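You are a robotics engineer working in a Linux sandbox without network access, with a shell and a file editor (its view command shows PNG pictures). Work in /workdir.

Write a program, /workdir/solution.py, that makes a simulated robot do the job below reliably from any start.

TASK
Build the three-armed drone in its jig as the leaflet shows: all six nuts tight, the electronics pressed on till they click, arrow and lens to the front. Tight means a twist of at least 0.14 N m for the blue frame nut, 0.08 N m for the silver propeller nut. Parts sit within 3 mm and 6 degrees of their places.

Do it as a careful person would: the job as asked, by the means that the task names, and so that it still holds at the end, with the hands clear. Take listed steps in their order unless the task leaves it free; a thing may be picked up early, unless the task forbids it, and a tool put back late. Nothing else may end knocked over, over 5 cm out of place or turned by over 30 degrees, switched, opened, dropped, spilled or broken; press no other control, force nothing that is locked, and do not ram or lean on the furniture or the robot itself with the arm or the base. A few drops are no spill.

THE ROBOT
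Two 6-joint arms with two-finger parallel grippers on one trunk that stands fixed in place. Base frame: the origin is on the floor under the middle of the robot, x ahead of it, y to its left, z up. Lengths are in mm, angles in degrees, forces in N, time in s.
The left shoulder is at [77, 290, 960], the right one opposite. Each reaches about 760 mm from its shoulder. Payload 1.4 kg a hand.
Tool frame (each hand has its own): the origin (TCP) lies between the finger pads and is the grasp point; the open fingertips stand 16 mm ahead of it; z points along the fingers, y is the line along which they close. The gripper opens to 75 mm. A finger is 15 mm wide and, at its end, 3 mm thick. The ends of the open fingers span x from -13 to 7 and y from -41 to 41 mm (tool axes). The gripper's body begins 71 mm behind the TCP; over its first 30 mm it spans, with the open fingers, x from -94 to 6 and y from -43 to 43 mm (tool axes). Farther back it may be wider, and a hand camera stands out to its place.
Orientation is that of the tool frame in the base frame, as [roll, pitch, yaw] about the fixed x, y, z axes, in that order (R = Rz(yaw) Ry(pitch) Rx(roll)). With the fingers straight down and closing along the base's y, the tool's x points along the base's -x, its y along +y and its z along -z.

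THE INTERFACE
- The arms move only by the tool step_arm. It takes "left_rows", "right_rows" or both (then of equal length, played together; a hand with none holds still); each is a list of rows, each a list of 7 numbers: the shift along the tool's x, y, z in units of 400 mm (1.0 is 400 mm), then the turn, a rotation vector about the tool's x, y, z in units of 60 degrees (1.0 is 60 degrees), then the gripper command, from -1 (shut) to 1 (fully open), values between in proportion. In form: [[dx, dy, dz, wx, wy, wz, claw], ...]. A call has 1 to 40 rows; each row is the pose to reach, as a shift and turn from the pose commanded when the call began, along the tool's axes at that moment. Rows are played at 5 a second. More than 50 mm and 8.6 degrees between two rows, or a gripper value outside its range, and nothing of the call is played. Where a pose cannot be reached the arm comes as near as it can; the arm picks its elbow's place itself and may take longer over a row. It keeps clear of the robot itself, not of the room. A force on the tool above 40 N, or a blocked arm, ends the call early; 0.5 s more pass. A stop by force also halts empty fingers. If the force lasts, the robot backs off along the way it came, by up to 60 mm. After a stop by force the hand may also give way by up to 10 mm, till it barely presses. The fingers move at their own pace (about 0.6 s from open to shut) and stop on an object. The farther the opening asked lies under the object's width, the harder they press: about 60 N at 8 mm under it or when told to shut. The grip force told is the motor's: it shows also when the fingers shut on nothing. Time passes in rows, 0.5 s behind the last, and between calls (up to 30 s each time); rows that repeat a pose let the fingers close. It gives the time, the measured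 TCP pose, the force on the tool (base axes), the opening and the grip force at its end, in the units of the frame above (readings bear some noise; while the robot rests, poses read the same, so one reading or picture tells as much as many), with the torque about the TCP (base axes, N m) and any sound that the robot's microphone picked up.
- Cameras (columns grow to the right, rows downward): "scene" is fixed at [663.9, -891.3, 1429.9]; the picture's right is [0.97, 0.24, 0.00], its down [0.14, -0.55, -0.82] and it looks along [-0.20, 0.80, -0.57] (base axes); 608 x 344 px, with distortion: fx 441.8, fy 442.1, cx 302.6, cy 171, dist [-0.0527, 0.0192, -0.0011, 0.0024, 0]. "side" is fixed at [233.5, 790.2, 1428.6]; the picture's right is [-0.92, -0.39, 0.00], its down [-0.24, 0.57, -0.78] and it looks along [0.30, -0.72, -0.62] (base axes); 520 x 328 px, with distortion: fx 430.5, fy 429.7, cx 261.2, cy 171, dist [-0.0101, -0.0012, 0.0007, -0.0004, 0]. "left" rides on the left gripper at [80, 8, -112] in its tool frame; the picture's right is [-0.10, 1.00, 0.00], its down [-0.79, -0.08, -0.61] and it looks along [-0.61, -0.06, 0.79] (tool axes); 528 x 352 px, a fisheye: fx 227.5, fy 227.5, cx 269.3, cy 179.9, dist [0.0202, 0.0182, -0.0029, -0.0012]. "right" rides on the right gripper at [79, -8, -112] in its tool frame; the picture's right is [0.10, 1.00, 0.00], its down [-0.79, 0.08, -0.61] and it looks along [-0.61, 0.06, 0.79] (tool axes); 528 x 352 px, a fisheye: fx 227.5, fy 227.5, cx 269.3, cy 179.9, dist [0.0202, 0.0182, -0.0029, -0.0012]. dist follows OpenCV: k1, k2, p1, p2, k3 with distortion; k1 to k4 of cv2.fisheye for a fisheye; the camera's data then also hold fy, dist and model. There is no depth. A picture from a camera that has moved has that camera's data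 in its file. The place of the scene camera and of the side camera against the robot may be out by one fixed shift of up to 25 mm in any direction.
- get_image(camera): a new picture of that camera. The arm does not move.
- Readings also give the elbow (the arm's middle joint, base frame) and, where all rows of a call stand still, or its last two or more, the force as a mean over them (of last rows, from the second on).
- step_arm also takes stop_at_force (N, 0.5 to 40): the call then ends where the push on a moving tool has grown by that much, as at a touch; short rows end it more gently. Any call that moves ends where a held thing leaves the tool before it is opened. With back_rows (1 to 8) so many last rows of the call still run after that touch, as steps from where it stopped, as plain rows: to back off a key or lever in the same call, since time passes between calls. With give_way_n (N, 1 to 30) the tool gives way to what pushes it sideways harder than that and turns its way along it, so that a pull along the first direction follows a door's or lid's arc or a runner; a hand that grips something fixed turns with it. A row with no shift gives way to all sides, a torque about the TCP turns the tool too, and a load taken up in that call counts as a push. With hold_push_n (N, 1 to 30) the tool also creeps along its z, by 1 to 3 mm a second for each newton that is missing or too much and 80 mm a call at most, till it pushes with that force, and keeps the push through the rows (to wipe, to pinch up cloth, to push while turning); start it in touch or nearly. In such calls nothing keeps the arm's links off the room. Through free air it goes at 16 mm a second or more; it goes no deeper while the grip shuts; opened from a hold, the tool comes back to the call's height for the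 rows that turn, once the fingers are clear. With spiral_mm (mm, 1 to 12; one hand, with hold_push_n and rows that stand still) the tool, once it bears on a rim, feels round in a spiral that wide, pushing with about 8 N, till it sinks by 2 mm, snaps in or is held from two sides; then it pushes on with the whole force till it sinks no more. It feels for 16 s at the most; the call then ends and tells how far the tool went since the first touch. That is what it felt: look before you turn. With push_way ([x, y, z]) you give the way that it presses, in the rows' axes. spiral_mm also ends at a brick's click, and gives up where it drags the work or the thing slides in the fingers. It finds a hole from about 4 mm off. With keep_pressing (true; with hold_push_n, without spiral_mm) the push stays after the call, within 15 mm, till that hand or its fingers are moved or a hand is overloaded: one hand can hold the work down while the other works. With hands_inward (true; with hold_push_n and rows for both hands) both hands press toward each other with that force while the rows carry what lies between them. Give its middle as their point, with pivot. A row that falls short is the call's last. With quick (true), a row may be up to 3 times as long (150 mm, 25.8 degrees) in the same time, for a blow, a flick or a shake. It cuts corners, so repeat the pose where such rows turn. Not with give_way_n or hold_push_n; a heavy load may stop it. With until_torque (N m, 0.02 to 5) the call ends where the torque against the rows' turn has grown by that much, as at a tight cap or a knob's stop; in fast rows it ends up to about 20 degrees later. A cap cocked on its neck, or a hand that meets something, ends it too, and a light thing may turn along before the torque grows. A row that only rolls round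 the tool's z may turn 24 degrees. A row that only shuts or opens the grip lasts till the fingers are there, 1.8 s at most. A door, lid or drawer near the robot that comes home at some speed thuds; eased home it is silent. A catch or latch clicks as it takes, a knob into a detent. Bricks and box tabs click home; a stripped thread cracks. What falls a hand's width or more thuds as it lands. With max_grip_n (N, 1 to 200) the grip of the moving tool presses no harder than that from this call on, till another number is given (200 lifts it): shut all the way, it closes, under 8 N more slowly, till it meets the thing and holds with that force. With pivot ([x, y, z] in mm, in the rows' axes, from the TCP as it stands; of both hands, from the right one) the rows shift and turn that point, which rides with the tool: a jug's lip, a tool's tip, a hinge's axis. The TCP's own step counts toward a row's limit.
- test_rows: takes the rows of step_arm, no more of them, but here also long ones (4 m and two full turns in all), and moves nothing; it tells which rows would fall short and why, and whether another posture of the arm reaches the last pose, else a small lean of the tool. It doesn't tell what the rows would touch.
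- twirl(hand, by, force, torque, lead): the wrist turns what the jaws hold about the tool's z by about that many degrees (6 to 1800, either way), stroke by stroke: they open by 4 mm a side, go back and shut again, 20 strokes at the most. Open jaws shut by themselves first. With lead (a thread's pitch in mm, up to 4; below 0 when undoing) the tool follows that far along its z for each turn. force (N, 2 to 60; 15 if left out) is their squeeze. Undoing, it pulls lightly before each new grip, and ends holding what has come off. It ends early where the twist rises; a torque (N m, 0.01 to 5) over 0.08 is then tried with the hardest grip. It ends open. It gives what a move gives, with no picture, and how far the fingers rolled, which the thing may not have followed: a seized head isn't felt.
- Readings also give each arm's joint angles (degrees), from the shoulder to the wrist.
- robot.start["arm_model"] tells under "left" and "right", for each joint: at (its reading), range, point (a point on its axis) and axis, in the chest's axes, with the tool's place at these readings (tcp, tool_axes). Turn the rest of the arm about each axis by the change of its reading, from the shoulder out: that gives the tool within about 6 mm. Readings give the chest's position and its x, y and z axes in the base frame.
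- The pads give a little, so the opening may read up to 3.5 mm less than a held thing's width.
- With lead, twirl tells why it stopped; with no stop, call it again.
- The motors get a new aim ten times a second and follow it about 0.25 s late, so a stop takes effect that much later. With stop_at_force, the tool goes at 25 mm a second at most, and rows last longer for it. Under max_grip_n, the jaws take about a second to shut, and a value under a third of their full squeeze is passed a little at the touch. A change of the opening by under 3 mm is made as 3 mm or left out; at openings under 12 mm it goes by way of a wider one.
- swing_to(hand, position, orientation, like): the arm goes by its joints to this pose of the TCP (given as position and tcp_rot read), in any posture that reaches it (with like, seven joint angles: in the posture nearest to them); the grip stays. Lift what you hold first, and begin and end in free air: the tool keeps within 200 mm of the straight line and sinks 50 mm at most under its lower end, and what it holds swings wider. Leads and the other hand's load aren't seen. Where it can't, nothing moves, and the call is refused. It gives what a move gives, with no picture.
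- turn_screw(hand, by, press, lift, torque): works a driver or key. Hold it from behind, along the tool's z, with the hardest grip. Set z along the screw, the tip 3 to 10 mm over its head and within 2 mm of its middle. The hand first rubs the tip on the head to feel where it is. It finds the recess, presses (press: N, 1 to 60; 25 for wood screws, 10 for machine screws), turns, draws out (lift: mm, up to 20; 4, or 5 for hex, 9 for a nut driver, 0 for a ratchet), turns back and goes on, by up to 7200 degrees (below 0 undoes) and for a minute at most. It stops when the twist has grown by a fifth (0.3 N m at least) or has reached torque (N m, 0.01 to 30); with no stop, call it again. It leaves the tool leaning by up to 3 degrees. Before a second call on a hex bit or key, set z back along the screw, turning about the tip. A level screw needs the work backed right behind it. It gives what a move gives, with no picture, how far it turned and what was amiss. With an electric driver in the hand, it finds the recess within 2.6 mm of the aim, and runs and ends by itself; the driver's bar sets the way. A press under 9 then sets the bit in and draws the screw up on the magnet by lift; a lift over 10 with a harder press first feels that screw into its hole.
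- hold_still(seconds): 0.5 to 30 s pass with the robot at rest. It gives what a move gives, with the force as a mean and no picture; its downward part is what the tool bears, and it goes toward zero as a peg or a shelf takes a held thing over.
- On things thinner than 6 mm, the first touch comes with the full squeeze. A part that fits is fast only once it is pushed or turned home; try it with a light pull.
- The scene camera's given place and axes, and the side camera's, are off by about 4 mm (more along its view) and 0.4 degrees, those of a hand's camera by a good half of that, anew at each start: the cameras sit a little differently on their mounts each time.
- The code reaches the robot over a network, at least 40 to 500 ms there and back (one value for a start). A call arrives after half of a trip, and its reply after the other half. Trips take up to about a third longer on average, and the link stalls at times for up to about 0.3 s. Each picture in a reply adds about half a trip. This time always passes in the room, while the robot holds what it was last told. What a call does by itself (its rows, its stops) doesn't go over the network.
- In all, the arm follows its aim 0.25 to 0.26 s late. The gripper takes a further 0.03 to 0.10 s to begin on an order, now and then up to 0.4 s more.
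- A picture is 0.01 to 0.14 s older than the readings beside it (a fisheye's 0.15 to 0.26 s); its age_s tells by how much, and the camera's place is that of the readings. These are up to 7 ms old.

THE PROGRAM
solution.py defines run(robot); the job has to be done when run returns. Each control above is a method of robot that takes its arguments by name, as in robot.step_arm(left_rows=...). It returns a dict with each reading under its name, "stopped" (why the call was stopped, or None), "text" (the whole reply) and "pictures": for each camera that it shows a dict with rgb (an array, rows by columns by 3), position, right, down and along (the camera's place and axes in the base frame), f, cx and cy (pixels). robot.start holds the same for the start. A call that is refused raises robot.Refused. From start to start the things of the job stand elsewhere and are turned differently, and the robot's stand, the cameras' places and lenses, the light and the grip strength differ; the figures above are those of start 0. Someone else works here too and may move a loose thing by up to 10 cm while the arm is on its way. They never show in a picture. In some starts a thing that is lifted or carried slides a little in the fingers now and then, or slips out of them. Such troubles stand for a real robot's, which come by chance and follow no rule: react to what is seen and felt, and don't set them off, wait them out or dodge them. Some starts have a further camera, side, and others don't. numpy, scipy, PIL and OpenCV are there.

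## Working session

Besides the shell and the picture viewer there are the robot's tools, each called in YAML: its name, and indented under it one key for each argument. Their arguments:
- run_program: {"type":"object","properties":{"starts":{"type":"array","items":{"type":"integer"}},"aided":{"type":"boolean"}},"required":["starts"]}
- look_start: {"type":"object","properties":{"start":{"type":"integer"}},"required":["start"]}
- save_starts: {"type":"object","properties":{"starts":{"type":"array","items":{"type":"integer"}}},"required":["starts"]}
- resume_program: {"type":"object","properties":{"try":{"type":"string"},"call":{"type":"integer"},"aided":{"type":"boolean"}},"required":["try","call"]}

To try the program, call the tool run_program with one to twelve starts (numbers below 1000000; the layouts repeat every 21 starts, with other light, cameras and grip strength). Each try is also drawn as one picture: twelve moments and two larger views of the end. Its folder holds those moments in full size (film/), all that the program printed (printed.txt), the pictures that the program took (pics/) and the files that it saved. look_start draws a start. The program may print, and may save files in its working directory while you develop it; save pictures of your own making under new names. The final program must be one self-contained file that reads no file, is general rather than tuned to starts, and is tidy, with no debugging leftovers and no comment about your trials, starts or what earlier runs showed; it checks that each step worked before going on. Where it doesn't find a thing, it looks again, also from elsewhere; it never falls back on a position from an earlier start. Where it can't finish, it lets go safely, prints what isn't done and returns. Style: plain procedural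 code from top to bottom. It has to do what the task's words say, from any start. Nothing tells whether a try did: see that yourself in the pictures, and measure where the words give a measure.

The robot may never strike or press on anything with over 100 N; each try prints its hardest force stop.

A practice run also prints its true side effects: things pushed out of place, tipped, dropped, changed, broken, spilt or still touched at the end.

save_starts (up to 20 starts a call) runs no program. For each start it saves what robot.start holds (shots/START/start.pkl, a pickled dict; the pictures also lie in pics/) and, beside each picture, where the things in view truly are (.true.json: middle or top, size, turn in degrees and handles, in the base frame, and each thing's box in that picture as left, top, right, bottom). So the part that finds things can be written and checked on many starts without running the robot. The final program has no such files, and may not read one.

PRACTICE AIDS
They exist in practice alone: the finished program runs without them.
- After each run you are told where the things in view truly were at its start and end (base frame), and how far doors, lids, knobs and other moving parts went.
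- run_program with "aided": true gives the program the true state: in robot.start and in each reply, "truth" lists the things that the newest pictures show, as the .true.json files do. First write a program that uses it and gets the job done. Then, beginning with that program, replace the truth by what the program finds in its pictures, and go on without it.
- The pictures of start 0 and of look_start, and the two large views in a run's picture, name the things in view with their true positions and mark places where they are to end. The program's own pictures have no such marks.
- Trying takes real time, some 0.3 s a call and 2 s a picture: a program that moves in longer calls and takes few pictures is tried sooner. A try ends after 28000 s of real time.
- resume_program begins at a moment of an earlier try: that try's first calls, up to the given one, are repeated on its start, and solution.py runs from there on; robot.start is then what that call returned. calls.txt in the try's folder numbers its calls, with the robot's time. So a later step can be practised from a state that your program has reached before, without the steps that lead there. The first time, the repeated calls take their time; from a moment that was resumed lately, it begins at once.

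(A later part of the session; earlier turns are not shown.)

```bash
cd /workdir && ls && wc -l src/*.py && cat mk.sh && cat src/j_survey.py src/k_build.py
```

```text
bak
dev
mk.sh
pics
runs
shots
solution.py
src
start0
    57 src/a_base.py
    79 src/b_solids.py
   122 src/c_models.py
   238 src/d_vision.py
    71 src/e_kinematics.py
   248 src/f_motion.py
   168 src/g_finding.py
   439 src/h_planning.py
   399 src/i_handling.py
   130 src/j_survey.py
   260 src/k_build.py
  2211 total
#!/bin/bash
cd /workdir; cat src/*.py dev/xlib2.py "$@" > solution.py

# ---------------------------------------------------------------- looking round

def begin(robot):
    """The job's record: the hands, the model of their errors, and the parts found so far."""
    job = dict(robot=robot, clicks=0, jig=None, parts=[], lost=[], clutter=np.zeros((0, 3)), model=np.r_[0, 0, 0, ERRORS, ERRORS],
               doubt=np.diag(np.r_[30, 30, 8, ERRORS_SPREAD, ERRORS_SPREAD] ** 2), left={}, right={})
    take_readings(job, robot.start)
    for hand in HANDS:
        picture = robot.start["pictures"][hand]
        job[hand].update(aim=job[hand]["read"], opening=75.0, held=None, mount=find_mount(job, hand, picture), lens=make_view(picture))
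        level = tool_at(SHOULDER[hand] + [390, 0, -110])
        learn(job, lambda model: (level, true_pose(job, hand, level, model)), np.diag([2, 2, 1, 1e4, 1e4, 1e4]))
    return job


def nearer_hand(point):
    return HANDS[bool(point[1] < 0)]


def look_at(job, hand, point, distance=270, twist=0, pitch=-5):
    """Takes a hand to where its camera shows a point clear of the fingers, about as asked, and takes a picture."""
    asked = [(d, slant, t, p) for d in range(distance, 560, 25) for slant in (10, 18, 25) for t in (twist, twist / 2, 0)
             for p in range(-20, 46, 5)]
    asked.sort(key=lambda a: (a[0] - distance) / 4 + abs(a[1] - 14) + abs(a[2] - twist) + abs(a[3] - pitch))
    for d, slant, t, p in asked:
        at = tool_at(point, bearing(hand, point) + t, p) @ pose(
            [d * np.sin(np.radians(slant)) - 80, 0, 112 - d * np.cos(np.radians(slant))])
        if at[2, 3] > MAT_TOP + 115 and ease(hand, at) > 10:
            break
    park(job, other(hand))
    travel(job, hand, at, 75)
    return snap(job, hand)


def set_jig(job, at):
    seat = dict(base=dict(at=at), place=(0, 0, 0), yaw=0)
    job.update(jig=at, parts=[dict(kind="lower plate", state="fitted", at=at, seat=seat, play=[1.5, 1.5, 0.3, 0.6, 0.6, 1.2])])


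def spot_jig(job, point):
    """Looks at a point; tells the jig's likeliest pose in that picture and the share of its edges found there."""
    stand = merged([(SHAPES["jig"], np.eye(4)), (SHAPES["lower plate"], np.eye(4))])
    view, best = look_at(job, nearer_hand(point), [*point, MAT_TOP], 320), (0, None)
    mask_out(view, view["near"])
    for score, at in search([view], stand, np.eye(4), pose([*point, MAT_TOP + 1]), (250, 250), range(0, 360, 8), 2):
        for turn in (0, 180):
            at = at @ pose(turn=[0, 0, turn])
            share = fit([view], stand, slide(view, stand, at, 36, rolls=(-5, -2.5, 0, 2.5, 5)), [12, 12, 12, 5, 5, 5],
                        reaches=(8, 6, 4, 3, 2, 1.5), pivot=view["tool"][:3, 3], prior=at)[1]
            say("jig?", score, share, at[:3, 3], heading(at))  #DBG
            best = (share, at) if share > best[0] else best
    return best


def find_jig(job):
    """Looks for the jig from several places. Tells whether it was found."""
    for point in ([450, 60], [450, -60], [430, 300], [430, -300], [600, 150], [600, -150], [280, 100], [280, -100]):
        share, at = spot_jig(job, point)
        if share > 0.6 and np.linalg.norm(at[:2, 3] - point) > 100:
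            share, at = spot_jig(job, at[:2, 3])
        if share > 0.7:
            job["model"][:3] = at[0, 3], at[1, 3], heading(at)
            set_jig(job, at)
            return True
    return False


def survey(job, spots=((-70, 170), (-330, -165, 0, 165, 330)), **more):
    """Pictures of the whole mat and its surroundings."""
    points = [carry(job["jig"], [x, y, 0]) for k, y in enumerate(spots[1]) for x in spots[0][::(-1) ** k]]
    views = []
    for hand in HANDS:
        for point in points:
            if nearer_hand(point) == hand:
                views.append(look_at(job, hand, point, **more))
                sight(job, views[-1:])
    return views


def calibrate(job):
    """Learns the jig's place and the arms' errors from pictures of the jig, taken in different postures."""
    views = []
    for hand in HANDS:
        for k, (distance, twist, pitch) in enumerate(((270, 0, 0), (240, 75, -5), (240, -75, -5), (240, 0, 40))):
            views.append(look_at(job, hand, carry(job["jig"], [20, 0, 0]), distance, twist, pitch))
            sight(job, views[-1:], wide=k < 3)
            set_jig(job, jig_pose(job["model"]))
    job["doubt"][:3], job["doubt"][:, :3] = 0, 0
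    for view in views:
        if view["seen"] is not None:
            place_view(job, view, job["jig"] @ view["seen"])
    return [view for view in views if view["seen"] is not None]


def table_area(job):
    return job["jig"] @ pose([52, 0, -1]), (240, 430)


def take_stock(job):
    """Finds the parts, and where wood lies on the mat that is not the jig: the plate's rest."""
    views = calibrate(job) + survey(job)
    find_parts(job, views, *table_area(job))
    area = job["jig"] @ pose([*MAT_MIDDLE, 7])
    wood = cv2.morphologyEx(colour_map(views, "wood", area, MAT_HALF - 8), cv2.MORPH_OPEN, np.ones((2, 2)))
    job["clutter"] = carry(area, level_grid(MAT_HALF - 8)[wood > 0.5])


def look_for(job, point, **more):
    """Looks for the missing parts round a point, from one place and, while they are missing or doubtful, from others."""
    views, known = [], len(job["parts"])
    for twist in (0, 50, -50):
        job["parts"][known:] = [part for part in job["parts"][known:] if not doubtful(part)]
        if any(missing(job, kind) for kind in KIT):
            views.append(look_at(job, nearer_hand(point), [*point[:2], MAT_TOP], twist=twist, **more))
            sight(job, views[-1:])
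            find_parts(job, views, pose([*point[:2], MAT_TOP]), (160, 160))


def look_again(job, wanted):
    """Looks for lost parts where they were last and then, as long as one is wanted, everywhere."""
    while job["lost"]:
        look_for(job, job["lost"].pop(), distance=240)
    for spots, twist in ((((-70, 170), (-330, -165, 0, 165, 330)), 30), (((-120, 40, 200), (-370, -220, -70, 70, 220, 370)), -30)):
        if wanted():
            find_parts(job, survey(job, spots, distance=230, twist=twist), *table_area(job))


def loose(job, kind):
    return [part for part in job["parts"] if upright(part["kind"]) == kind and part["state"] == "loose"]


# ---------------------------------------------------------------- the leaflet's steps
# A seat: the kind of part, which earlier part bears it (0 is the lower plate) and its place and heading there,
# how high over that the part rests until it is pressed or turned home, and how much higher it first meets the seat.

TIGHT = [0.3, 0.3, 0.4, 0.3, 0.3, 0.3]


def seat_for(kind, on, place, yaw=0, rest=0.0, entry=0.0, play=TIGHT, clicks=False, **more):
    return dict(kind=kind, on=on, place=place, yaw=yaw, rest=rest, entry=entry, play=play, clicks=clicks, part=None, **more)


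def leaflet(base):
    seats = [
        *[seat_for("arm", 0, (*stud, 30.7), yaw, entry=24, play=TIGHT[:5] + [2]) for stud, yaw in zip(STUDS, (90, -90, 0))],
        seat_for("plate", 0, (0, 0, 40), entry=14.5, play=[0.4, 0.4, 1.5, 0.5, 10, 0.5]),
        *[seat_for("frame nut", 0, (*stud, 42.5), rest=5.5, entry=6.3, play=[0.3, 0.3, 10, 1, 1, 1], over=4, pinch=8.5, squeeze=200, twist=0.24) for stud in STUDS],
        *[seat_for(kind, 4, (*POCKETS[kind][:2], 3), rest=1.5, entry=4, clicks=True) for kind in ("battery", "controller", "camera", "receiver")],
        seat_for("antenna", 4, (-78, -21, 6.5), rest=2, entry=7, clicks=True),
        seat_for("GPS", 4, (38, -19, 27.7), rest=1.2, entry=6.7, clicks=True),
        *[seat_for("propeller", on, (82, 0, 26.3), 90, entry=19, play=[0.4, 0.4, 0.5, 1, 1, 360], fall=9) for on in (1, 2, 3)],
        *[seat_for("propeller nut", on, (82, 0, 34.3), rest=5, entry=5, play=[0.3, 0.3, 10, 1, 1, 1], over=13 + on, pinch=6.5, squeeze=22, twist=0.15) for on in (1, 2, 3)]]
    for seat in seats:
        seat["base"] = dict(at=goal_of(seats[seat["on"] - 1])) if seat["on"] else base
    return seats


def last_seat(job, kind):
    return [seat for seat in job["seats"] if seat["kind"] == upright(kind)][-1]


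def pick(job, part, way):
    """Picks a part up as a carry says."""
    say("PLAN", part["kind"], way[3], way[0], way[4][2, 3] > 760, way[1]["name"], way[4][:2, 3])  #DBG
    job["target"] = part
    take(job, way[3], part, *way[1:3])


def restage(job, part, way):
    pick(job, part, way)
    job["lost"].append(part["at"][:3, 3])
    put_down(job, *way[3:])
    job["target"] = None


def free_up(job, part):
    """If a part is hard to pick up, moves a neighbour that bars the way, or combs the part. Tells whether it did."""
    kind, at, rating = part["kind"], part["at"], access(job, part)
    if rating > -22:
        return False
    near = [p for p in job["parts"] if p["state"] == "loose" and 0 < np.linalg.norm(gap(p["at"], at)[:3]) < 230]
    alone = best_way(kind, at, [at], obstacles(job, part, *near), False)
    if alone and alone[0] > rating + 8:
        neighbour = min(near, key=lambda p: room_rating(kind, alone[1], at, carry(p["at"], skin(SHAPES[p["kind"]])), 12))
        way = best_stage(job, neighbour, last_seat(job, neighbour["kind"]))[0]
        if way:
            restage(job, neighbour, way)
            return True
    hand, tools = best_comb(job, part, rating + 6) if kind == "propeller" or rating == -np.inf else (None, None)
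    if hand:
        comb(job, hand, part, tools)
    return hand is not None


def set_up(job, part):
    """Rights a tipped part, or takes a step toward that. Tells whether it did."""
    way = best_righting(job, part)
    if way is None and free_up(job, part):
        return True
    way = way or best_stage(job, part, last_seat(job, part["kind"]))[0]
    if way:
        restage(job, part, way)
    return way is not None


def bring_nearer(job):
    """Deals with one part that is tipped or would be hard to pick up when its turn has come. Tells whether there was one."""
    if any(set_up(job, part) for part in job["parts"] if part["state"] == "loose" and part["kind"] not in KIT):
        return True
    rated = [(access(by_then(job, last_seat(job, p["kind"])), p), p) for p in job["parts"] if p["state"] == "loose" and p["kind"] in KIT]
    for later, part in sorted(rated, key=lambda entry: entry[0]):
        if later < -22 or later < min(access(job, part) - 4, -8):
            say("HARD", part["kind"], later, access(job, part), part["at"][:2, 3])  #DBG
            if free_up(job, part):
                return True
            way = best_stage(job, part, last_seat(job, part["kind"]))[0]
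            if way:
                restage(job, part, way)
                return True
    return False


def make_room(job):
    """Finds all parts, and brings the awkward ones nearer while the drone is not yet in the way."""
    wanted = sum(KIT.values())
    for part in filter(doubtful, job["parts"][1:]):
        forget(job, part, part["at"][:3, 3])
    for _ in range(16):
        try:
            recover(job)
            look_again(job, lambda: len(job["parts"]) - 1 < wanted)
            wanted = len(job["parts"]) - 1
            if not bring_nearer(job):
                return
        except Setback as reason:
            print(f"Setback: {reason}.")
            say("SETBACK", reason, job["robot"].n)  #DBG


def fetch(job, seat):
    """Picks up a part for a seat, by way of a handier place if need be. Gives the hand that holds it."""
    kind = seat["kind"]
    for staged in range(8):
        look_again(job, lambda: not loose(job, kind))
        if any(set_up(job, part) for part in loose(job, kind) if part["kind"] != kind):
            continue
        parts = [part for part in loose(job, kind) if part["kind"] == kind]
        if not parts:
            raise Setback(f"no upright {kind} is to be seen")
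        astray = [part for part in parts if np.linalg.norm(gap(part["at"], goal_of(seat))[:3]) < 25]
        ways = [(best_way(kind, part["at"], goals_of(seat), obstacles(job, part)), part) for part in astray or parts]
        way, part = max(ways, key=lambda entry: entry[0][0] if entry[0] else -np.inf)
        rating, exact = way[0] if way else -np.inf, True
        for _, candidate in ways if rating < -7 and (staged == 0 or not way) else ():
            first, onward = best_stage(job, candidate, seat)
            if first and min(onward, first[0] + 8) - 4 > rating:
                way, part, rating, exact = first, candidate, min(onward, first[0] + 8) - 4, False
        if rating < -14 and staged < 3 and free_up(job, part):
            continue
        if not way:
            raise Setback(f"no way to reach the {kind}")
        if exact:
            pick(job, part, way)
            if kind == "propeller":
                seat["yaw"] = heading(inverse(seat["base"]["at"]) @ way[4] @ way[2]["tool"] @ part["grip"])
            return way[3]
        restage(job, part, way)
    raise Setback(f"the {kind} cannot be brought within easy reach")


def is_seated(job, hand, seat, part, rest):
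    """Looks, if need be from several places, whether a part sits on its seat, and notes where it is. None if it is not seen."""
    goal, best, views = raised(goal_of(seat), rest), (0, None), look_both(job, hand)
    starts = {"plate": [about([-7, 0, 0], turn=[0, tip, 0]) for tip in (0, -4.5, -9)],
              "propeller": [pose(turn=yaw * UP) for yaw in range(0, 180, 9)]}.get(part["kind"], [np.eye(4)])
    slack = [1.5, 1.5, 2, 1.5, 2.5, 8 if part["kind"] == "propeller" else 2]
    for twist in (None, 50, -50, 0):
        if twist is not None:
            views = views[-1:] + [look_at(job, hand, goal[:3, 3], 200, twist)]
            sight(job, views[-1:])
        best = max([best] + [fit_part(job, part, goal @ start, views, slack) for start in starts], key=lambda entry: entry[0])
        miss = offset(part["kind"], goal if best[1] is None else best[1], goal)
        say("CHECK", part["kind"], best[0], miss)  #DBG
        truth(job, goal[:3, 3], {"frame nut": "blue", "propeller nut": "silver", "propeller": "orange"}.get(part["kind"], part["kind"]))  #DBG
        seated = np.linalg.norm(miss[:3]) < 3 and np.abs(miss[3:]).max() < 4 + max(seat["play"][3:5])
        if best[0] > 0.4 and seated:
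            break
    part["at"] = best[1] if best[0] > 0.4 else goal
    return seated if best[0] > 0.4 else None


def press_home(job):
    """Presses the electronics again, the last one first, until as many clicks hold as there are of them."""
    seats = [seat for seat in job["seats"] if seat["clicks"] and seat["part"]]
    for seat in seats[-1:] + seats[::-1]:
        if job["clicks"] < len(seats):
            press_on_top(job, seat)
    if job["clicks"] < len(seats):
        print("Not all of the electronics were heard to click.")
    job["clicks"] = len(seats)


def fill(job, seat):
    """Puts a part on a seat, unless one is there already, and makes it fast."""
    part = seat["part"]
    if part and "twist" in seat and seat["turned"] < 360 and not is_seated(job, nearer_hand(part["at"][:3, 3]), seat, part, seat["rest"]):
        forget(job, part, part["at"][:3, 3])
        seat["part"] = None
    if seat["part"] is None:
        hand = fetch(job, seat)
        part, clicks = job[hand]["held"], job["clicks"]
        dump(job, "held%d" % (len(job["built"]) - 1))  #DBG
        insert(job, hand, seat)
        let_go(job, hand)
        job["target"] = None
        if "twist" in seat:
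            part["at"] = raised(goal_of(seat), seat["rest"])
        elif not is_seated(job, hand, seat, part, seat["rest"] * (job["clicks"] == clicks)) and job["clicks"] == clicks:
            job["target"] = part
            raise Setback(f"the {part['kind']} is not on its seat")
        part.update(state="fitted", seat=seat, play=seat["play"])
        seat.update(part=part, turned=0)
    if "twist" in seat:
        dump(job, "rest%d" % (len(job["built"]) - 1))  #DBG
        hand, under = tighten(job, seat, part), job["built"][seat["over"]]
        part["at"] = goal_of(seat)
        if under["kind"] == "plate":
            under.update(at=goal_of(under["seat"]), play=TIGHT)
        else:
            is_seated(job, hand, under["seat"], under, 0)
        if seat["turned"] < 5 * 360 and is_seated(job, hand, seat, part, 0) is False:
            raise Setback(f"the {seat['kind']} has not run all the way down")
    press_home(job)


def recover(job):
    """After a setback: sets down what is held, clears the hands, and has the part in question looked for anew."""
    for hand in HANDS:
        part = job[hand]["held"]
        if part:
            slide_to(job, hand, above(hand, true_pose(job, hand), 35), 5)
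            put_down(job, hand, part["at"])
        elif true_pose(job, hand)[2, 3] < MAT_TOP + 100:
            back_off(job, hand, 9 * (job[hand]["opening"] == 0))
    if job.get("target") is not None and any(p is job["target"] for p in job["parts"]):
        forget(job, job["target"], job["target"]["at"][:3, 3])
    job["target"] = None


def assemble(job):
    """Goes through the leaflet's steps, trying each several times, as far as it gets."""
    for seat in job["seats"][len(job["built"]) - 1:]:
        seat["base"] = job["built"][seat["on"]]
        dump(job, "seat%d" % (len(job["built"]) - 1))  #DBG
        for attempt in range(5):
            try:
                if attempt:
                    recover(job)
                fill(job, seat)
                job["built"].append(seat["part"])
                break
            except Setback as reason:
                print(f"Setback: {reason}.")
                say("SETBACK", reason, job["robot"].n)  #DBG
        else:
            return


def run(robot):
    robot = Timed(robot)  #DBG
    job = begin(robot)
    if not find_jig(job):
        print("Not done: the jig was not found.")
        return
    take_stock(job)
    job.update(built=job["parts"][:1], seats=leaflet(job["parts"][0]))
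    make_room(job)
    assemble(job)
    left = [seat["kind"] for seat in job["seats"][len(job["built"]) - 1:]]
    for _ in range(3):
        try:
            recover(job)
            for hand in HANDS:
                park(job, hand)
            break
        except Setback as reason:
            print(f"Setback: {reason}.")
    print("Not fitted: " + ", ".join(left) + "." if left else "The drone is built.")
    robot.report()  #DBG
```

```bash
cd /workdir && cat src/a_base.py src/g_finding.py src/i_handling.py
```

```text
import functools
import itertools

import cv2
import numpy as np
from scipy.linalg import block_diag
from scipy.spatial import KDTree
from scipy.spatial.transform import Rotation

# ---------------------------------------------------------------- poses (4 x 4 matrices; mm and degrees)

UP = np.array([0.0, 0.0, 1.0])


def pose(place=(0, 0, 0), turn=(0, 0, 0)):
    """A pose from a place and a rotation vector."""
    out = np.eye(4)
    out[:3, :3] = cv2.Rodrigues(np.radians(np.array(turn, float)))[0]
    out[:3, 3] = place
    return out


def inverse(a):
    out = np.eye(4)
    out[:3, :3] = a[:3, :3].T
    out[:3, 3] = -a[:3, :3].T @ a[:3, 3]
    return out


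def carry(a, points):
    return np.asarray(points, float) @ a[:3, :3].T + a[:3, 3]


def turn_of(a):
    return Rotation.from_matrix(a[:3, :3]).as_rotvec(degrees=True)


def heading(a):
    return np.degrees(np.arctan2(a[1, 0] - a[0, 1], a[0, 0] + a[1, 1]))


def lean(a):
    return np.degrees(np.arccos(np.clip(a[2, 2], -1, 1)))


def about(point, shift=(0, 0, 0), turn=(0, 0, 0)):
    """The motion that turns about a point and then shifts."""
    return pose(np.add(point, shift), turn) @ pose(-np.asarray(point, float))


def unit(v):
    return v / (np.linalg.norm(v, axis=-1, keepdims=True) + 1e-12)


def wrap(angle, period=360.0):
    return (angle + period / 2) % period - period / 2


# ---------------------------------------------------------------- finding things by their colours

# Ranges of hue, saturation and value.
COLOURS = {"wood": (32, 47, 0.17, 0.5, 115, 999), "blue": (208, 229, 0.38, 1, 75, 999), "navy": (231, 255, 0.3, 1, 35, 999),
           "purple": (256, 290, 0.3, 1, 60, 999), "red": (-12, 12, 0.42, 1, 60, 999), "orange": (13, 29, 0.6, 1, 130, 999),
           "yellow": (43, 58, 0.52, 1, 85, 999), "green": (100, 165, 0.3, 1, 40, 999), "white": (-20, 340, 0, 0.15, 178, 999),
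           "dark": (-20, 340, 0, 0.4, 0, 90), "metal": (-20, 340, 0, 0.27, 75, 205)}
CELL = 2.0


def has_colour(rgb, name):
    hue, saturation, value = np.moveaxis(cv2.cvtColor(np.float32(rgb), cv2.COLOR_RGB2HSV), -1, 0)
    a, b, c, d, e, f = COLOURS[name]
    return ((hue - a) % 360 <= b - a) & (c <= saturation) & (saturation <= d) & (e <= value) & (value <= f)


def colour_mask(view, name):
    """The pixels of a colour; metal is told from the mat by being a little warmer than its surroundings."""
    if name not in view:
        rgb = cv2.GaussianBlur(view["rgb"], (0, 0), 1.0 if name == "metal" else 0.6)
        view[name] = has_colour(rgb, name)
        if name == "metal":
            warmth = tint_image(view, True)[..., 2]
            view[name] &= warmth > np.clip(cv2.medianBlur(np.uint8(warmth + 50), 45), 35, 60) - 34.0
            view[name] &= cv2.dilate(warmth, np.ones((3, 3))) < 75
    return np.float32(view[name])


def level_grid(half):
    return np.pad(np.moveaxis(np.mgrid[-half[0]:half[0] + 0.1:CELL, -half[1]:half[1] + 0.1:CELL], 0, -1), ((0, 0), (0, 0), (0, 1)))


def top_view(form, rest):
    """A resting shape as seen from above: for its main colours their name, height and cells, and all of its cells."""
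    floor = level_grid([CELL * (np.linalg.norm(carry(rest, form["a"])[:, :2], axis=1).max() // CELL + 5)] * 2)
    far, body, part = (m.reshape(floor.shape[:2]) for m in cast([(form, rest)], 1e5 * UP, unit(floor.reshape(-1, 3) - 1e5 * UP))[:3])
    layers = [(name, has_colour(form["colour"][part], name) & (body >= 0)) for name in COLOURS]
    layers = [(name, own) for name, own in layers if own.sum() > (0.9 if name == "metal" else 0.1) * (body >= 0).sum()]
    return [(name, np.median(1e5 - far[own]), np.float32(own)) for name, own in layers], np.float32(body >= 0)


def colour_map(views, name, area, half):
    """How much the views show a colour at each cell of a level area around a pose."""
    cells, total, weights = carry(area, level_grid(half)), 0, 1e-4
    for view in views:
        to = view["at"][:3, 3] - cells[::3, ::3]
        sharp = (to[..., 2] / np.linalg.norm(to, axis=-1) ** 3 * view["f"][0] ** 2) ** 1.5
        both = cv2.warpAffine(np.float32(np.dstack([project(view, cells[::3, ::3]), sharp])), 3 * np.eye(2, 3), cells.shape[1::-1],
                              borderMode=cv2.BORDER_REPLICATE)
        weight = both[..., 2] * cv2.remap(view["free"], both[..., :2], None, cv2.INTER_LINEAR)
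        total, weights = total + weight * sample(colour_mask(view, name), both[..., :2]), weights + weight
    return np.float32(total / weights)


def mask_out(view, known):
    """Takes the pixels that known things cover out of the view's free ones."""
    if "free" not in view:
        pixels = pixel_grid(view, 2)
        view.update(rays=unproject(view, pixels), free=np.float32(in_picture(view, pixel_grid(view, 1), 1)))
    high, wide = view["free"].shape
    clear = np.float32(cast(known, view["at"][:3, 3], view["rays"])[1] < 0).reshape((high + 1) // 2, -1)
    view["free"] *= cv2.resize(cv2.erode(clear, np.ones((3, 3))), (wide, high), interpolation=cv2.INTER_NEAREST)


def search(views, form, rest, area, half, yaws, count):
    """The poses in an area at which a shape's colours match the views best, with their scores."""
    layers, whole = top_view(form, rest)
    maps = [colour_map(views, name, raised(area, height), half) for name, height, own in layers]
    ring = cv2.dilate(whole, np.ones((9, 9))) - cv2.dilate(whole, np.ones((3, 3)))
    best = turn = -np.ones_like(maps[0])
    for yaw in yaws:
        spin = cv2.getRotationMatrix2D((len(whole) // 2,) * 2, float(yaw), 1)
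        patterns = [cv2.warpAffine(own / own.sum() - 0.8 * ring / ring.sum() - 0.3 * (whole - own) / whole.sum(), spin, own.shape)
                    for name, height, own in layers]
        scores = [cv2.filter2D(seen, -1, pattern, borderType=cv2.BORDER_CONSTANT) for seen, pattern in zip(maps, patterns)]
        score = (np.mean(scores, 0) + np.min(scores, 0)) / 2
        best, turn = np.maximum(score, best), np.where(score > best, yaw, turn)
    peaks = np.argwhere((best == cv2.dilate(best, np.ones((9, 9)))) & (best > 0.1) & (reach_to(carry(area, level_grid(half))) < 775))
    peaks = sorted(map(tuple, peaks), key=lambda cell: -best[cell])[:count]
    return [(best[cell], area @ pose([*(np.array(cell) * CELL - half), 0], [0, 0, turn[cell]]) @ rest) for cell in peaks]


def fit_part(job, part, at, views, slack, span=0):
    """The share of a standing part's edges that the views show near a pose, and the pose at which they do."""
    form = SHAPES[part["kind"]]
    others = bodies(job, part, near=at[:3, 3]) + carried(job, views[-1]) + [(SHAPES["table"], job["jig"])]
    start = slide(views[-1], form, at, span, others) if span else at
    return fit(views, form, start, slack, others, (5, 3, 2, 1.5) if span else (3, 2, 1.5), carry(at, form["middle"].mean(0)), at)[::-1]


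def refit(job, part, views, slack, span=0):
    """Corrects a standing part's pose from views. Tells what share of its edges is where it should be."""
    share, at = fit_part(job, part, part["at"], views, slack, span)
    if share > 0.3:
        part["at"] = at
    return share


def best_views(views, form, at):
    """The three views that show a shape best, the best one last."""
    points = carry(at, form["middle"])

    def worth(view):
        to = view["at"][:3, 3] - points
        return np.mean(sample(view["free"], project(view, points)) * to[:, 2] / np.linalg.norm(to, axis=1) ** 3)
    ranked = sorted(views, key=worth)[-3:]
    return [view for view in ranked if worth(view) >= 0.3 * worth(ranked[-1])]


def in_view(job, part, view):
    """Whether other things leave most of a part's edges to be seen."""
    seen, whole = (len(outline(view, SHAPES[part["kind"]], part["at"], others)["edge"]) for others in (bodies(job, part), ()))
    return seen > 0.5 * whole


def missing(job, kind):
    return KIT[kind] - sum(upright(part["kind"]) == kind for part in job["parts"])


def middle_of(kind, at):
    return carry(at, (SHAPES[kind]["a"].min(0) + SHAPES[kind]["a"].max(0)) / 2)


def confirm(job, kind, at, views):
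    """The part near a pose, or turned on the spot, that fits the best views best, with the share of its edges found."""
    views, best = best_views(views, SHAPES[kind], at), dict(share=0)
    slack = {"plate": [4, 4, 6, 4, 4, 8], "propeller": [4, 4, 1.5, 2, 2, 8]}.get(kind, [4, 4, 0.7, 1, 1, 8])
    for yaw in range(0, 360 // SYMMETRY.get(kind, 1), 180 if upright(kind) in LONG else 30):
        for height in (0, 6) if kind == "plate" else (0,):
            trials = [dict(kind=kind, state="loose", at=about(middle_of(kind, at), height * UP, yaw * UP) @ at) for view in views]
            share = np.mean([refit(job, part, [view], slack, 7) for part, view in zip(trials, views)])
            best = dict(trials[-1], share=share) if share > best["share"] else best
    return best


def candidates(job, kind, views, area, half):
    """The parts of a kind that the views seem to show, each with the score of its colours."""
    yaws = range(0, 360 // SYMMETRY.get(kind, 1), 8 if upright(kind) in LONG else 15)
    found = search(views, SHAPES[kind], np.eye(4), area, half, yaws, missing(job, upright(kind)) + (7 if kind == "propeller nut" else 2))
    found = [(score, confirm(job, kind, at, views)) for score, at in found if score > max(0.5 * found[0][0], 0.3 * (kind not in KIT))]
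    return [(score, part) for score, part in found if part["share"] > 0.3]


def doubtful(part):
    return part["kind"] not in KIT or part["share"] < 0.7 - 0.1 * SHAPES[part["kind"]]["faint"]


def find_parts(job, views, area, half):
    """Looks in the views for the parts whose place is not known; for tipped ones where upright ones fit badly."""
    for view in views:
        view.pop("free", None)
        mask_out(view, view["near"] + bodies(job) + carried(job, view))
    for kind in KIT:
        found = candidates(job, kind, views, area, half) if missing(job, kind) else []
        if sum(part["share"] > 0.78 for score, part in found) < missing(job, kind):
            tipped = [entry for name in SHAPES if name.startswith(kind + ",") for entry in candidates(job, name, views, area, half)]
            found += [(score - 0.25, part) for score, part in tipped] + [
                (score, confirm(job, kind, part["at"], views)) for score, part in sorted(tipped, key=lambda entry: -entry[0])[:KIT[kind]]]
        for score, part in sorted(found, key=lambda entry: -entry[0] - 3 * entry[1]["share"]):
            if part["share"] > 0.3: say("     no", part["kind"], score, part["share"], part["at"][:3, 3], heading(part["at"]), lean(part["at"]))  #DBG
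            alike = [middle_of(p["kind"], p["at"]) for p in job["parts"] if upright(p["kind"]) == kind]
            if missing(job, kind) and part["share"] > max(0.3, 0.725 + 0.175 * SHAPES[kind]["faint"] - score / 2) \
                    and all(np.linalg.norm(middle - middle_of(part["kind"], part["at"])) > 14 for middle in alike):
                say("  found", part["kind"], score, part["share"], part["at"][:3, 3], heading(part["at"]), lean(part["at"]))  #DBG
                job["parts"].append(part)
                for view in views:
                    mask_out(view, [(SHAPES[part["kind"]], part["at"])])

# ---------------------------------------------------------------- taking and putting parts

LEAD_IN = np.array([0.7, 0.5, -1.0, 0.5, 0.5, 0.7])
# How a part may have turned in the fingers (tool axes), how freely it is fitted from there, and how much better it must fit.
# Only a propeller can turn about other lines than the closing one, and the silver nut shows too faintly to tell.
SLIDES = [((0, 0, 0), (0.5, 1.5, 0.5), 0.06), *[((0, y, 0), (3, 10, 2), 0.15) for y in (0, -10, 10, -20, 20)]]
OWN_SLIDES = {"propeller": SLIDES + [((x, 0, z), (10, 10, 20), 0.25) for z in (0, -12, 12, -24, 24, -36, 36) for x in (0, -12, 12)],
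              "propeller nut": []}
# Places to try round a peg, along and across the hand's heading; the cameras tell the first less well.
SEARCH = [(0, 0), (1.3, 0), (-1.3, 0), (0, 0), (2.2, 0.8), (-2.2, -0.8), (0, 1.2), (0, -1.2)]


def refit_held(job, views, part):
    """Corrects a held part's pose in the fingers, also where it has slid. Only a second view tells its distance well."""
    form, tool, axes = SHAPES[part["kind"]], views[0]["tool"], views[0]["at"][:3, :3]
    others, prior, pinch = bodies(job, near=tool[:3, 3]), tool @ part["grip"], carry(tool, [1, 0, 11])
    at, share = fit(views[:1], form, prior, [0.5, 0.5, 0.1, 1, 0.3, 0.3], others, (3, 2, 1.5), pinch, prior, axes)
    for turn, turns, gain in OWN_SLIDES.get(part["kind"], SLIDES):
        if share < 0.9 * part["share"]:
            start = slide(views[0], form, about(pinch, turn=tool[:3, :3] @ turn) @ prior, 11, others)
            slid, more = fit(views[:1], form, start, [1.2, 0.7, 1.2, *turns], others, (5, 4, 3, 2, 1.5), pinch, prior, tool[:3, :3])
            if more > share + gain:
                at, share = slid, more
                say("    slid", gap(inverse(tool) @ at, inverse(tool) @ prior), share)  #DBG
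    part["share"] = min(max(share, 0.55), 0.95 * part["share"] + 0.05 * share)
    if len(views) > 1:
        ray, best, views[1]["near"] = unit(pinch - views[0]["at"][:3, 3]), (0, at), views[1]["near"][:1] + views[0]["near"]
        for shift in (0, -2, 2, -4, 4):
            trial, _ = fit(views, form, pose(shift * ray) @ at, [0.4, 0.4, 2, 0.7, 0.5, 0.5], others, (3, 2, 1.5), pinch, at, axes)
            good, count = (m[0, 0] for m in adjust([(views[1], [])], [(form, trial, [freedom(pinch, np.zeros(6))])], others, (1.5,)))
            score = good * count / (count + 15) - 0.01 * abs(shift)
            best = (score, trial) if score > best[0] else best
        say("    depth", best[0], count, (best[1] - at)[:3, 3] @ ray)  #DBG
        at = best[1] if best[0] > 0.15 else at
    part["grip"] = inverse(tool) @ at
    say("    held", gap(part["grip"], inverse(tool) @ prior), share)  #DBG


def tip_height(tool):
    return carry(tool, [[7, 0, 15], [-5, 0, 15]])[:, 2].min()


def descend(job, hand, at, height=16.0, lead=0.0, **options):
    """Comes down slowly onto a pose; with a lead, each joint turns the same way at the end, whatever its friction."""
    way = line(above(hand, at, height), at, 2.5)
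    for k, share in enumerate(lead * np.clip(1 - np.arange(len(way)) / 5, 0, 1)):
        way[k] = tool_for(hand, joints_for(hand, way[k])[0] + share * LEAD_IN)
    return move(job, hand, line(wish(job, hand), way[0], 12) + way + [at], **options)


def reach_round(job, hand, part, grasp):
    """Brings the open fingers round a part, touching the ground once for its height. Gives the last view."""
    trim, drop, foot = np.array([0, 0, -2.5]), None, carry(part["at"], SHAPES[part["kind"]]["a"])[:, 2].min()
    flat = grasp["blade"] or foot < MAT_TOP + 2.5 and lean(part["at"]) < 2.5
    ground = foot if flat and not grasp["blade"] else ground_under(job, carry(tool_on(part["at"], grasp), [7, 0, 15]))
    hover, slant = 14, 1 - tool_on(part["at"], grasp)[2, 2] ** 2
< truncated lines 283-366 >
...]
    if refit(job, part, [view], [6, 6, 1.5, 2, 2, 5], 14) > 0.3 and np.linalg.norm(gap(part["at"], before)[:2]) < 12:
        tools = pose((gap(part["at"], before) + gap(true_pose(job, hand), view["tool"]))[:3] * [1, 1, 0]) @ tools
        descend(job, hand, raised(tools[0], -5), 26)
        say("  comb down", gap(true_pose(job, hand), tools[0]), gap(part["at"], before))  #DBG
        snap(job, hand)  #DBG
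        move(job, hand, list(raised(tools, -3)))
        say("  combed", gap(true_pose(job, hand), tools[-1]), job[hand]["force"])  #DBG
        snap(job, hand)  #DBG
    back_off(job, hand, 0)
    forget(job, part, part["at"][:3, 3])


def look_both(job, hand, both=True):
    """Pictures of a hand's camera and, if asked, of the other one, fitted to the jig, the drone and what the hand holds."""
    views, part = [snap(job, name) for name in (hand, other(hand))[:1 + both]], job[hand]["held"]
    if sight(job, views)[0] < 0.45 and sight(job, views, True).max() < 0.3:
        raise Setback("the drone does not look as it should")
    if part:
        refit_held(job, views, part)
    say("    drone", gap(inverse(job["jig"]) @ job["parts"][0]["at"], np.eye(4)))  #DBG
    return views


def misfit(job, hand, seat, slant=np.eye(4), anew=True):
    """Shift and turn that would bring the held part onto its seat, as the cameras show both, and the part's place."""
    part = job[hand]["held"]
    at = (look_both(job, hand, "twist" not in seat)[0] if anew else observe(job, hand))["tool"] @ part["grip"]
    miss = offset(part["kind"], at, slant @ raised(goal_of(seat), seat["rest"]))
    say("  misfit", job["robot"].n, miss, "F", job[hand]["force"], "lag", gap(job[hand]["read"], job[hand]["aim"])[:3], "at", carry(inverse(job["jig"]), at[:3, 3]))  #DBG
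    return miss, at[:3, 3]


def line_up(job, hand, seat, slant=np.eye(4)):
    """Holds the part right over its seat, with the other hand watching unless it is a nut. Gives the wish that would seat it."""
    height, part = seat["entry"] + 4.5, job[hand]["held"]
    at = raised(slant @ goal_of(seat) @ inverse(part["grip"]), seat["rest"] + height - 2.5)
    travel(job, hand, above(hand, at, 22))
    watch = None if "twist" in seat else best_watch(job, hand, part, raised(at, -2), height)
    if watch is not None:
        travel(job, other(hand), watch, 75)
        say("  watch", watch[:3, 3], gap(true_pose(job, other(hand)), watch))  #DBG
    for gain in (1.0, 0.7, 0.5):
        descend(job, hand, at, 20, 1)
        miss, place = misfit(job, hand, seat, slant)
        miss[2] += height
        at = about(place, gain * miss[:3], gain * miss[3:]) @ wish(job, hand)
        if np.linalg.norm(miss[:2]) < 1.5 and np.abs(miss[2:]).max() < 1.5:
            break
    return raised(at, -height)


def onto_peg(job, hand, seat):
    """Lowers the held part onto its peg, hop by hop where it stays on the tip. Gives the last misfit."""
    home, entry, entered = line_up(job, hand, seat), seat["entry"], False
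    across = unit(home[:3, 1] * [1, 1, 0])
    for along, aside in SEARCH:
        if not entered:
            descend(job, hand, raised(home, entry - 4.5), 25, 1)
            miss, place = misfit(job, hand, seat)
        if entered or miss[2] > 2.2 - entry:
            if entered:
                slide_to(job, hand, raised(home, 12), 2.5)
            slide_to(job, hand, raised(home, -3.5), 2.5, 1)
            miss, place = misfit(job, hand, seat)
            entered = miss[2] > 12 - entry
        if is_down(seat, miss):
            break
        shift = miss[:3] * [1, 1, 0] + (along * np.cross(across, UP) + aside * across) * (not entered)
        home = about(place, 0.7 * shift, 0.7 * miss[3:] * UP) @ home
    return miss


def onto_thread(job, hand, seat):
    """Rests a nut on its screw beside the hole, to learn how high it is held, and feels for the hole. Tells whether it sank."""
    home, part, entry = line_up(job, hand, seat), job[hand]["held"], seat["entry"]
    across = unit(home[:3, 1] * [1, 1, 0])
    beside = np.array([pose(side * across) @ raised(home, entry - 5) for side in (4.5, -4.5)])
    descend(job, hand, beside[room(beside, obstacles(job), part["width"], part["width"])[0].argmax()], 20, 1)
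    error = np.clip(misfit(job, hand, seat, anew=False)[0][2] + entry, -4, 4)
    say("  TIP", error)  #DBG
    truth(job, goal_of(seat)[:3, 3], "nut")  #DBG
    home, part["grip"] = raised(home, -error), pose(error * UP @ home[:3, :3]) @ part["grip"]
    for span in (6, 8):
        descend(job, hand, raised(home, -2.5), 20, 1)
        miss, place = misfit(job, hand, seat, anew=False)
        if miss[2] < -entry / 2:
            at = pose(miss[:3] * [1, 1, 0]) @ pushed(hand, true_pose(job, hand), place, -3 * UP)
            move(job, hand, [pose(span * np.sin(a) * np.cross(across, UP) + 0.6 * span * np.sin(8 * a) * across) @ at
                             for a in np.linspace(0, 2 * np.pi, 33)])
            slide_to(job, hand, raised(true_pose(job, hand), -5), 2.5, 1)
            say("  WIGGLE")  #DBG
            miss = misfit(job, hand, seat, anew=False)[0]
        truth(job, goal_of(seat)[:3, 3], "nut")  #DBG
        if miss[2] > -entry / 2 and np.linalg.norm(miss[:2]) < 6.5:
            return True
    return False


def into_pocket(job, hand, seat, choice):
    """Dips a corner of the held part into its pocket, pushes it into the pocket's corner and levels it. Gives the misfit."""
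    part, goal, (a, b), ways = job[hand]["held"], raised(goal_of(seat), seat["rest"]), POCKETS[seat["kind"]][2:], []
    points = obstacles(job)
    for x, y in itertools.product((1, -1), repeat=2):
        corner, way, turn = carry(goal, [x * a, y * b, 0]), goal[:3, :3] @ [x, y, 0], goal[:3, :3] @ np.degrees([-y / b, x / a, 0])
        tool = raised(about(corner, -1.7 * way, turn) @ goal @ inverse(part["grip"]), seat["entry"] - 2)
        free = min(*room(tool[None], points, part["width"], part["width"])[0], 5) + reach_rating(hand, tool, 25, 3)
        ways.append((free, corner, way, turn))
    _, corner, way, turn = sorted(ways, key=lambda entry: -entry[0])[choice % 3]
    say("  corner", [round(w[0], 1) for w in ways], way)  #DBG
    descend(job, hand, raised(line_up(job, hand, seat, about(corner, -1.7 * way, turn)), seat["entry"] - 5), 25, 1)
    at, shares = true_pose(job, hand), [*np.linspace(0, 1, 8), 1]
    move(job, hand, [pushed(hand, at, corner, 2.2 * share * way - 1.2 * UP) for share in shares])
    at = true_pose(job, hand)
    move(job, hand, [pushed(hand, about(corner, turn=-share * turn) @ at, corner, (2 - 1.5 * share) * way - (1 + 3 * share) * UP)
                     for share in shares])
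    return misfit(job, hand, seat)[0]


def is_down(seat, miss):
    return miss[2] > -seat.get("fall", min(3.5, 0.5 * seat["entry"])) and np.linalg.norm(miss[:2]) < 3


def insert(job, hand, seat):
    """Brings the held part down on its seat, and presses it home if it has to click."""
    clicks = job["clicks"]
    for attempt in range(5 if seat["kind"] in POCKETS else 2):
        if "twist" in seat:
            if onto_thread(job, hand, seat):
                return
            continue
        miss = into_pocket(job, hand, seat, attempt) if seat["kind"] in POCKETS else onto_peg(job, hand, seat)
        if seat["clicks"] and job["clicks"] == clicks and (is_down(seat, miss) or np.linalg.norm(miss[:2]) < 1.2):
            press(job, hand, seat)
            miss = miss if job["clicks"] > clicks else misfit(job, hand, seat)[0]
        if job["clicks"] > clicks or is_down(seat, miss):
            return
    raise Setback(f"the {seat['kind']} does not go onto its seat")


# ---------------------------------------------------------------- pressing parts home

def hold_down(job, hand):
    """Takes hold of a motor and bears on it, so that a push on the nose does not tip the drone."""
    points, beside = obstacles(job), true_pose(job, other(hand))[None]
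    motors = [carry(part["at"], [82, 0, 18]) for part in job["built"] if part["kind"] == "arm"]
    tools = np.array([pinch_at(motor, bearing(hand, motor) + yaw, pitch)
                      for motor in motors for yaw in range(-105, 106, 15) for pitch in range(-10, 51, 10)])
    free = np.minimum(apart(hand, tools, beside), apart(hand, raised(tools, 40), beside))
    rating = reach_rating(hand, tools, 40, 8) + np.minimum(free, 50) / 5 + 5 * -tools[:, 2, 2]
    for k in np.argsort(-rating)[:np.isfinite(rating).sum()]:
        if room(np.array([raised(tools[k], height) for height in (0, 15, 30)]), points, 27, 40)[0].min() > 1.5 \
                and route(job, hand, above(hand, tools[k], 40), 40):
            say("  hold", k // 105, free[k], rating[k])  #DBG
            travel(job, hand, above(hand, tools[k], 40), 40)
            descend(job, hand, raised(tools[k], -2), 30)
            move(job, hand, [0, 0], max_grip_n=200)
            at = true_pose(job, hand)
            if 18 < job[hand]["width"] < 28:
                move(job, hand, [pushed(hand, at, motors[k * len(motors) // len(tools)], -force * UP) for force in (*range(2, 13, 2), 12)])
            state(job, hand, "  holding")  #DBG
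            return


def press(job, hand, seat):
    """Pushes straight down on a seat, harder and harder, until there is a click."""
    point, nose = goal_of(seat)[:3, 3], seat["place"][0] < -55
    if nose:
        hold_down(job, other(hand))
    at, force, played, clicks = true_pose(job, hand), 2, True, job["clicks"]
    while played and force < 30 and job["clicks"] == clicks:
        played = move(job, hand, [pushed(hand, at, point, -(force + more) * UP) for more in (1, 2, 3, 3)])
        force += 3
        say("  press", force, gap(true_pose(job, hand), at), job[hand]["force"])  #DBG
    move(job, hand, [pushed(hand, at, point, -less * UP) for less in (*range(force * played, 2, -3), 2, 2)])
    say("  unloaded", gap(true_pose(job, hand), at), job[hand]["force"])  #DBG
    if nose and job[other(hand)]["opening"] == 0:
        back_off(job, other(hand))


def press_on_top(job, seat):
    """Presses a part that rests on its seat with the tips of shut fingers."""
    part, ways = seat["part"], []
    top, points = carry(part["at"], [0, 0, SHAPES[part["kind"]]["a"][:, 2].max()]), obstacles(job, part)
    for hand in HANDS:
        tools = np.array([tool_at(top, bearing(hand, top) + yaw, pitch) @ pose([-1 - 6 * np.tanh(pitch / 8), 0, -15])
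                          for yaw in (0, -30, 30, -60, 60) for pitch in range(0, 51, 10)])
        rating = reach_rating(hand, tools, 30, 8) + np.minimum(room(tools, points, 0, 0)[0], 5) + 10 * -tools[:, 2, 2]
        ways.append((rating.max(), hand, tools[rating.argmax()]))
    _, hand, tool = max(ways, key=lambda entry: entry[0])
    say("TOP PRESS", hand)  #DBG
    park(job, other(hand))
    travel(job, hand, above(hand, tool, 30), 0)
    descend(job, hand, raised(tool, 8), 20, 1)
    miss = gap(tool, observe(job, hand)["tool"])[:3] * [1, 1, 0]
    descend(job, hand, pose(miss - 5 * UP) @ tool, 28, 1)
    press(job, hand, seat)
    slide_to(job, hand, above(hand, true_pose(job, hand), 35), 5)


# ---------------------------------------------------------------- tightening nuts

def best_stroke(job, part, place):
    """The hand and the tool poses, 5 degrees apart, of the longest clockwise stroke round a nut."""
    level = [dict(p, at=goal_of(p["seat"])) if p["kind"] == "plate" and "seat" in p else p for p in job["parts"] if p is not part]
    points, best = obstacles(dict(job, parts=level)), (-np.inf, None, None)
    points = points[np.linalg.norm(points - place, axis=1) < 220]
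    for hand in HANDS:
        for pitch in range(0, 56, 5):
            tools = np.array([pinch_at(place + part["seat"]["pinch"] * UP, bearing(hand, place) + yaw, pitch) for yaw in range(150, -151, -5)])
            usable = np.minimum(ease(hand, tools), ease(hand, raised(tools, 12)) + 4) > 10
            usable[usable] = np.min(room(tools[usable], points, 15, 27), 0) > 1.5
            for first, last in np.flatnonzero(np.diff(np.r_[0, usable, 0])).reshape(-1, 2):
                count = min(last - first, 39)
                first = np.clip(11, first, last - count)
                if count > 5 and count - pitch / 5 > best[0]:
                    best = (count - pitch / 5, hand, tools[first:first + count])
    return best[1:]


def tighten(job, seat, part):
    """Runs a nut down stroke by stroke, and slowly at the end, until it stands against the twist asked for in two grips."""
    place = goal_of(seat)[:3, 3]
    hand, stroke = best_stroke(job, part, place)
    if hand is None:
        raise Setback(f"no room to turn the {part['kind']}")
    say("stroke", hand, len(stroke) * 5, lean(stroke[0] @ pose(turn=[0, 180, 0])))  #DBG
    park(job, other(hand))
    travel(job, hand, above(hand, stroke[0], 30), 27)
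    descend(job, hand, raised(stroke[0], -1), 25)
    view, marks = observe(job, hand), np.linspace(0, len(stroke) - 1, len(stroke) // 4 + 2).round().astype(int)
    start = stroke[0, :3, 3] + goal_of(seat)[:3, 3] - place - gap(view["tool"], true_pose(job, hand))[:3]
    say("  at nut", gap(view["tool"], stroke[0]), start - stroke[0, :3, 3])  #DBG
    stroke = pose(start - true_pose(job, hand)[:3, 3] - UP) @ stroke
    descend(job, hand, stroke[0], 10)
    arm, k, twists, played, firm = job[hand], 0, [0], True, 0
    while firm < 2:
        if k >= len(stroke) - 2 or twists[-1] >= seat["twist"]:
            move(job, hand, [27, *stroke[marks[marks < k][::-1]]], quick=True)
            say("  back", start - true_pose(job, hand)[:3, 3], stroke[0, :3, 3] - start)  #DBG
            stroke, k = pose(np.clip(stroke[0, :3, 3] + 0.4 * (start - true_pose(job, hand)[:3, 3]), start - 6, start + 6) - stroke[0, :3, 3]) @ stroke, 0
        if played and max(twists[-2:]) < 0.5 * seat["twist"]:
            firm = 0
            played = move(job, hand, [0] * int(k == 0) + list(stroke[marks[marks > k]]), quick=True, max_grip_n=seat["squeeze"],
                          until_torque=0.6 * seat["twist"])
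        else:
            played = move(job, hand, [0] * int(k == 0) + list(stroke[k + 1:k + 3]), max_grip_n=seat["squeeze"])
        reached = max(np.argmin([np.linalg.norm(gap(at, wish(job, hand))[3:]) for at in stroke]), k + 1)
        seat["turned"], k = seat["turned"] + 5 * (reached - k) * (arm["width"] > 10), reached
        twists.append(arm["torque"][2])
        firm += twists[-1] >= seat["twist"]
        say("  stroke", seat["turned"], k, "w", arm["width"], "T", arm["torque"], "F", arm["force"], gap(true_pose(job, hand), stroke[k]))  #DBG
        if arm["width"] < 10:
            raise Setback(f"the fingers lost the {part['kind']}")
        if len(twists) > 120 or seat["turned"] > 14 * 360:
            raise Setback(f"the {part['kind']} does not get tight")
    say("TIGHT", seat["turned"], "free %.2f" % np.median(twists[1:-4] or [0]), np.array(twists[-5:]))  #DBG
    back_off(job, hand)
    return hand
```

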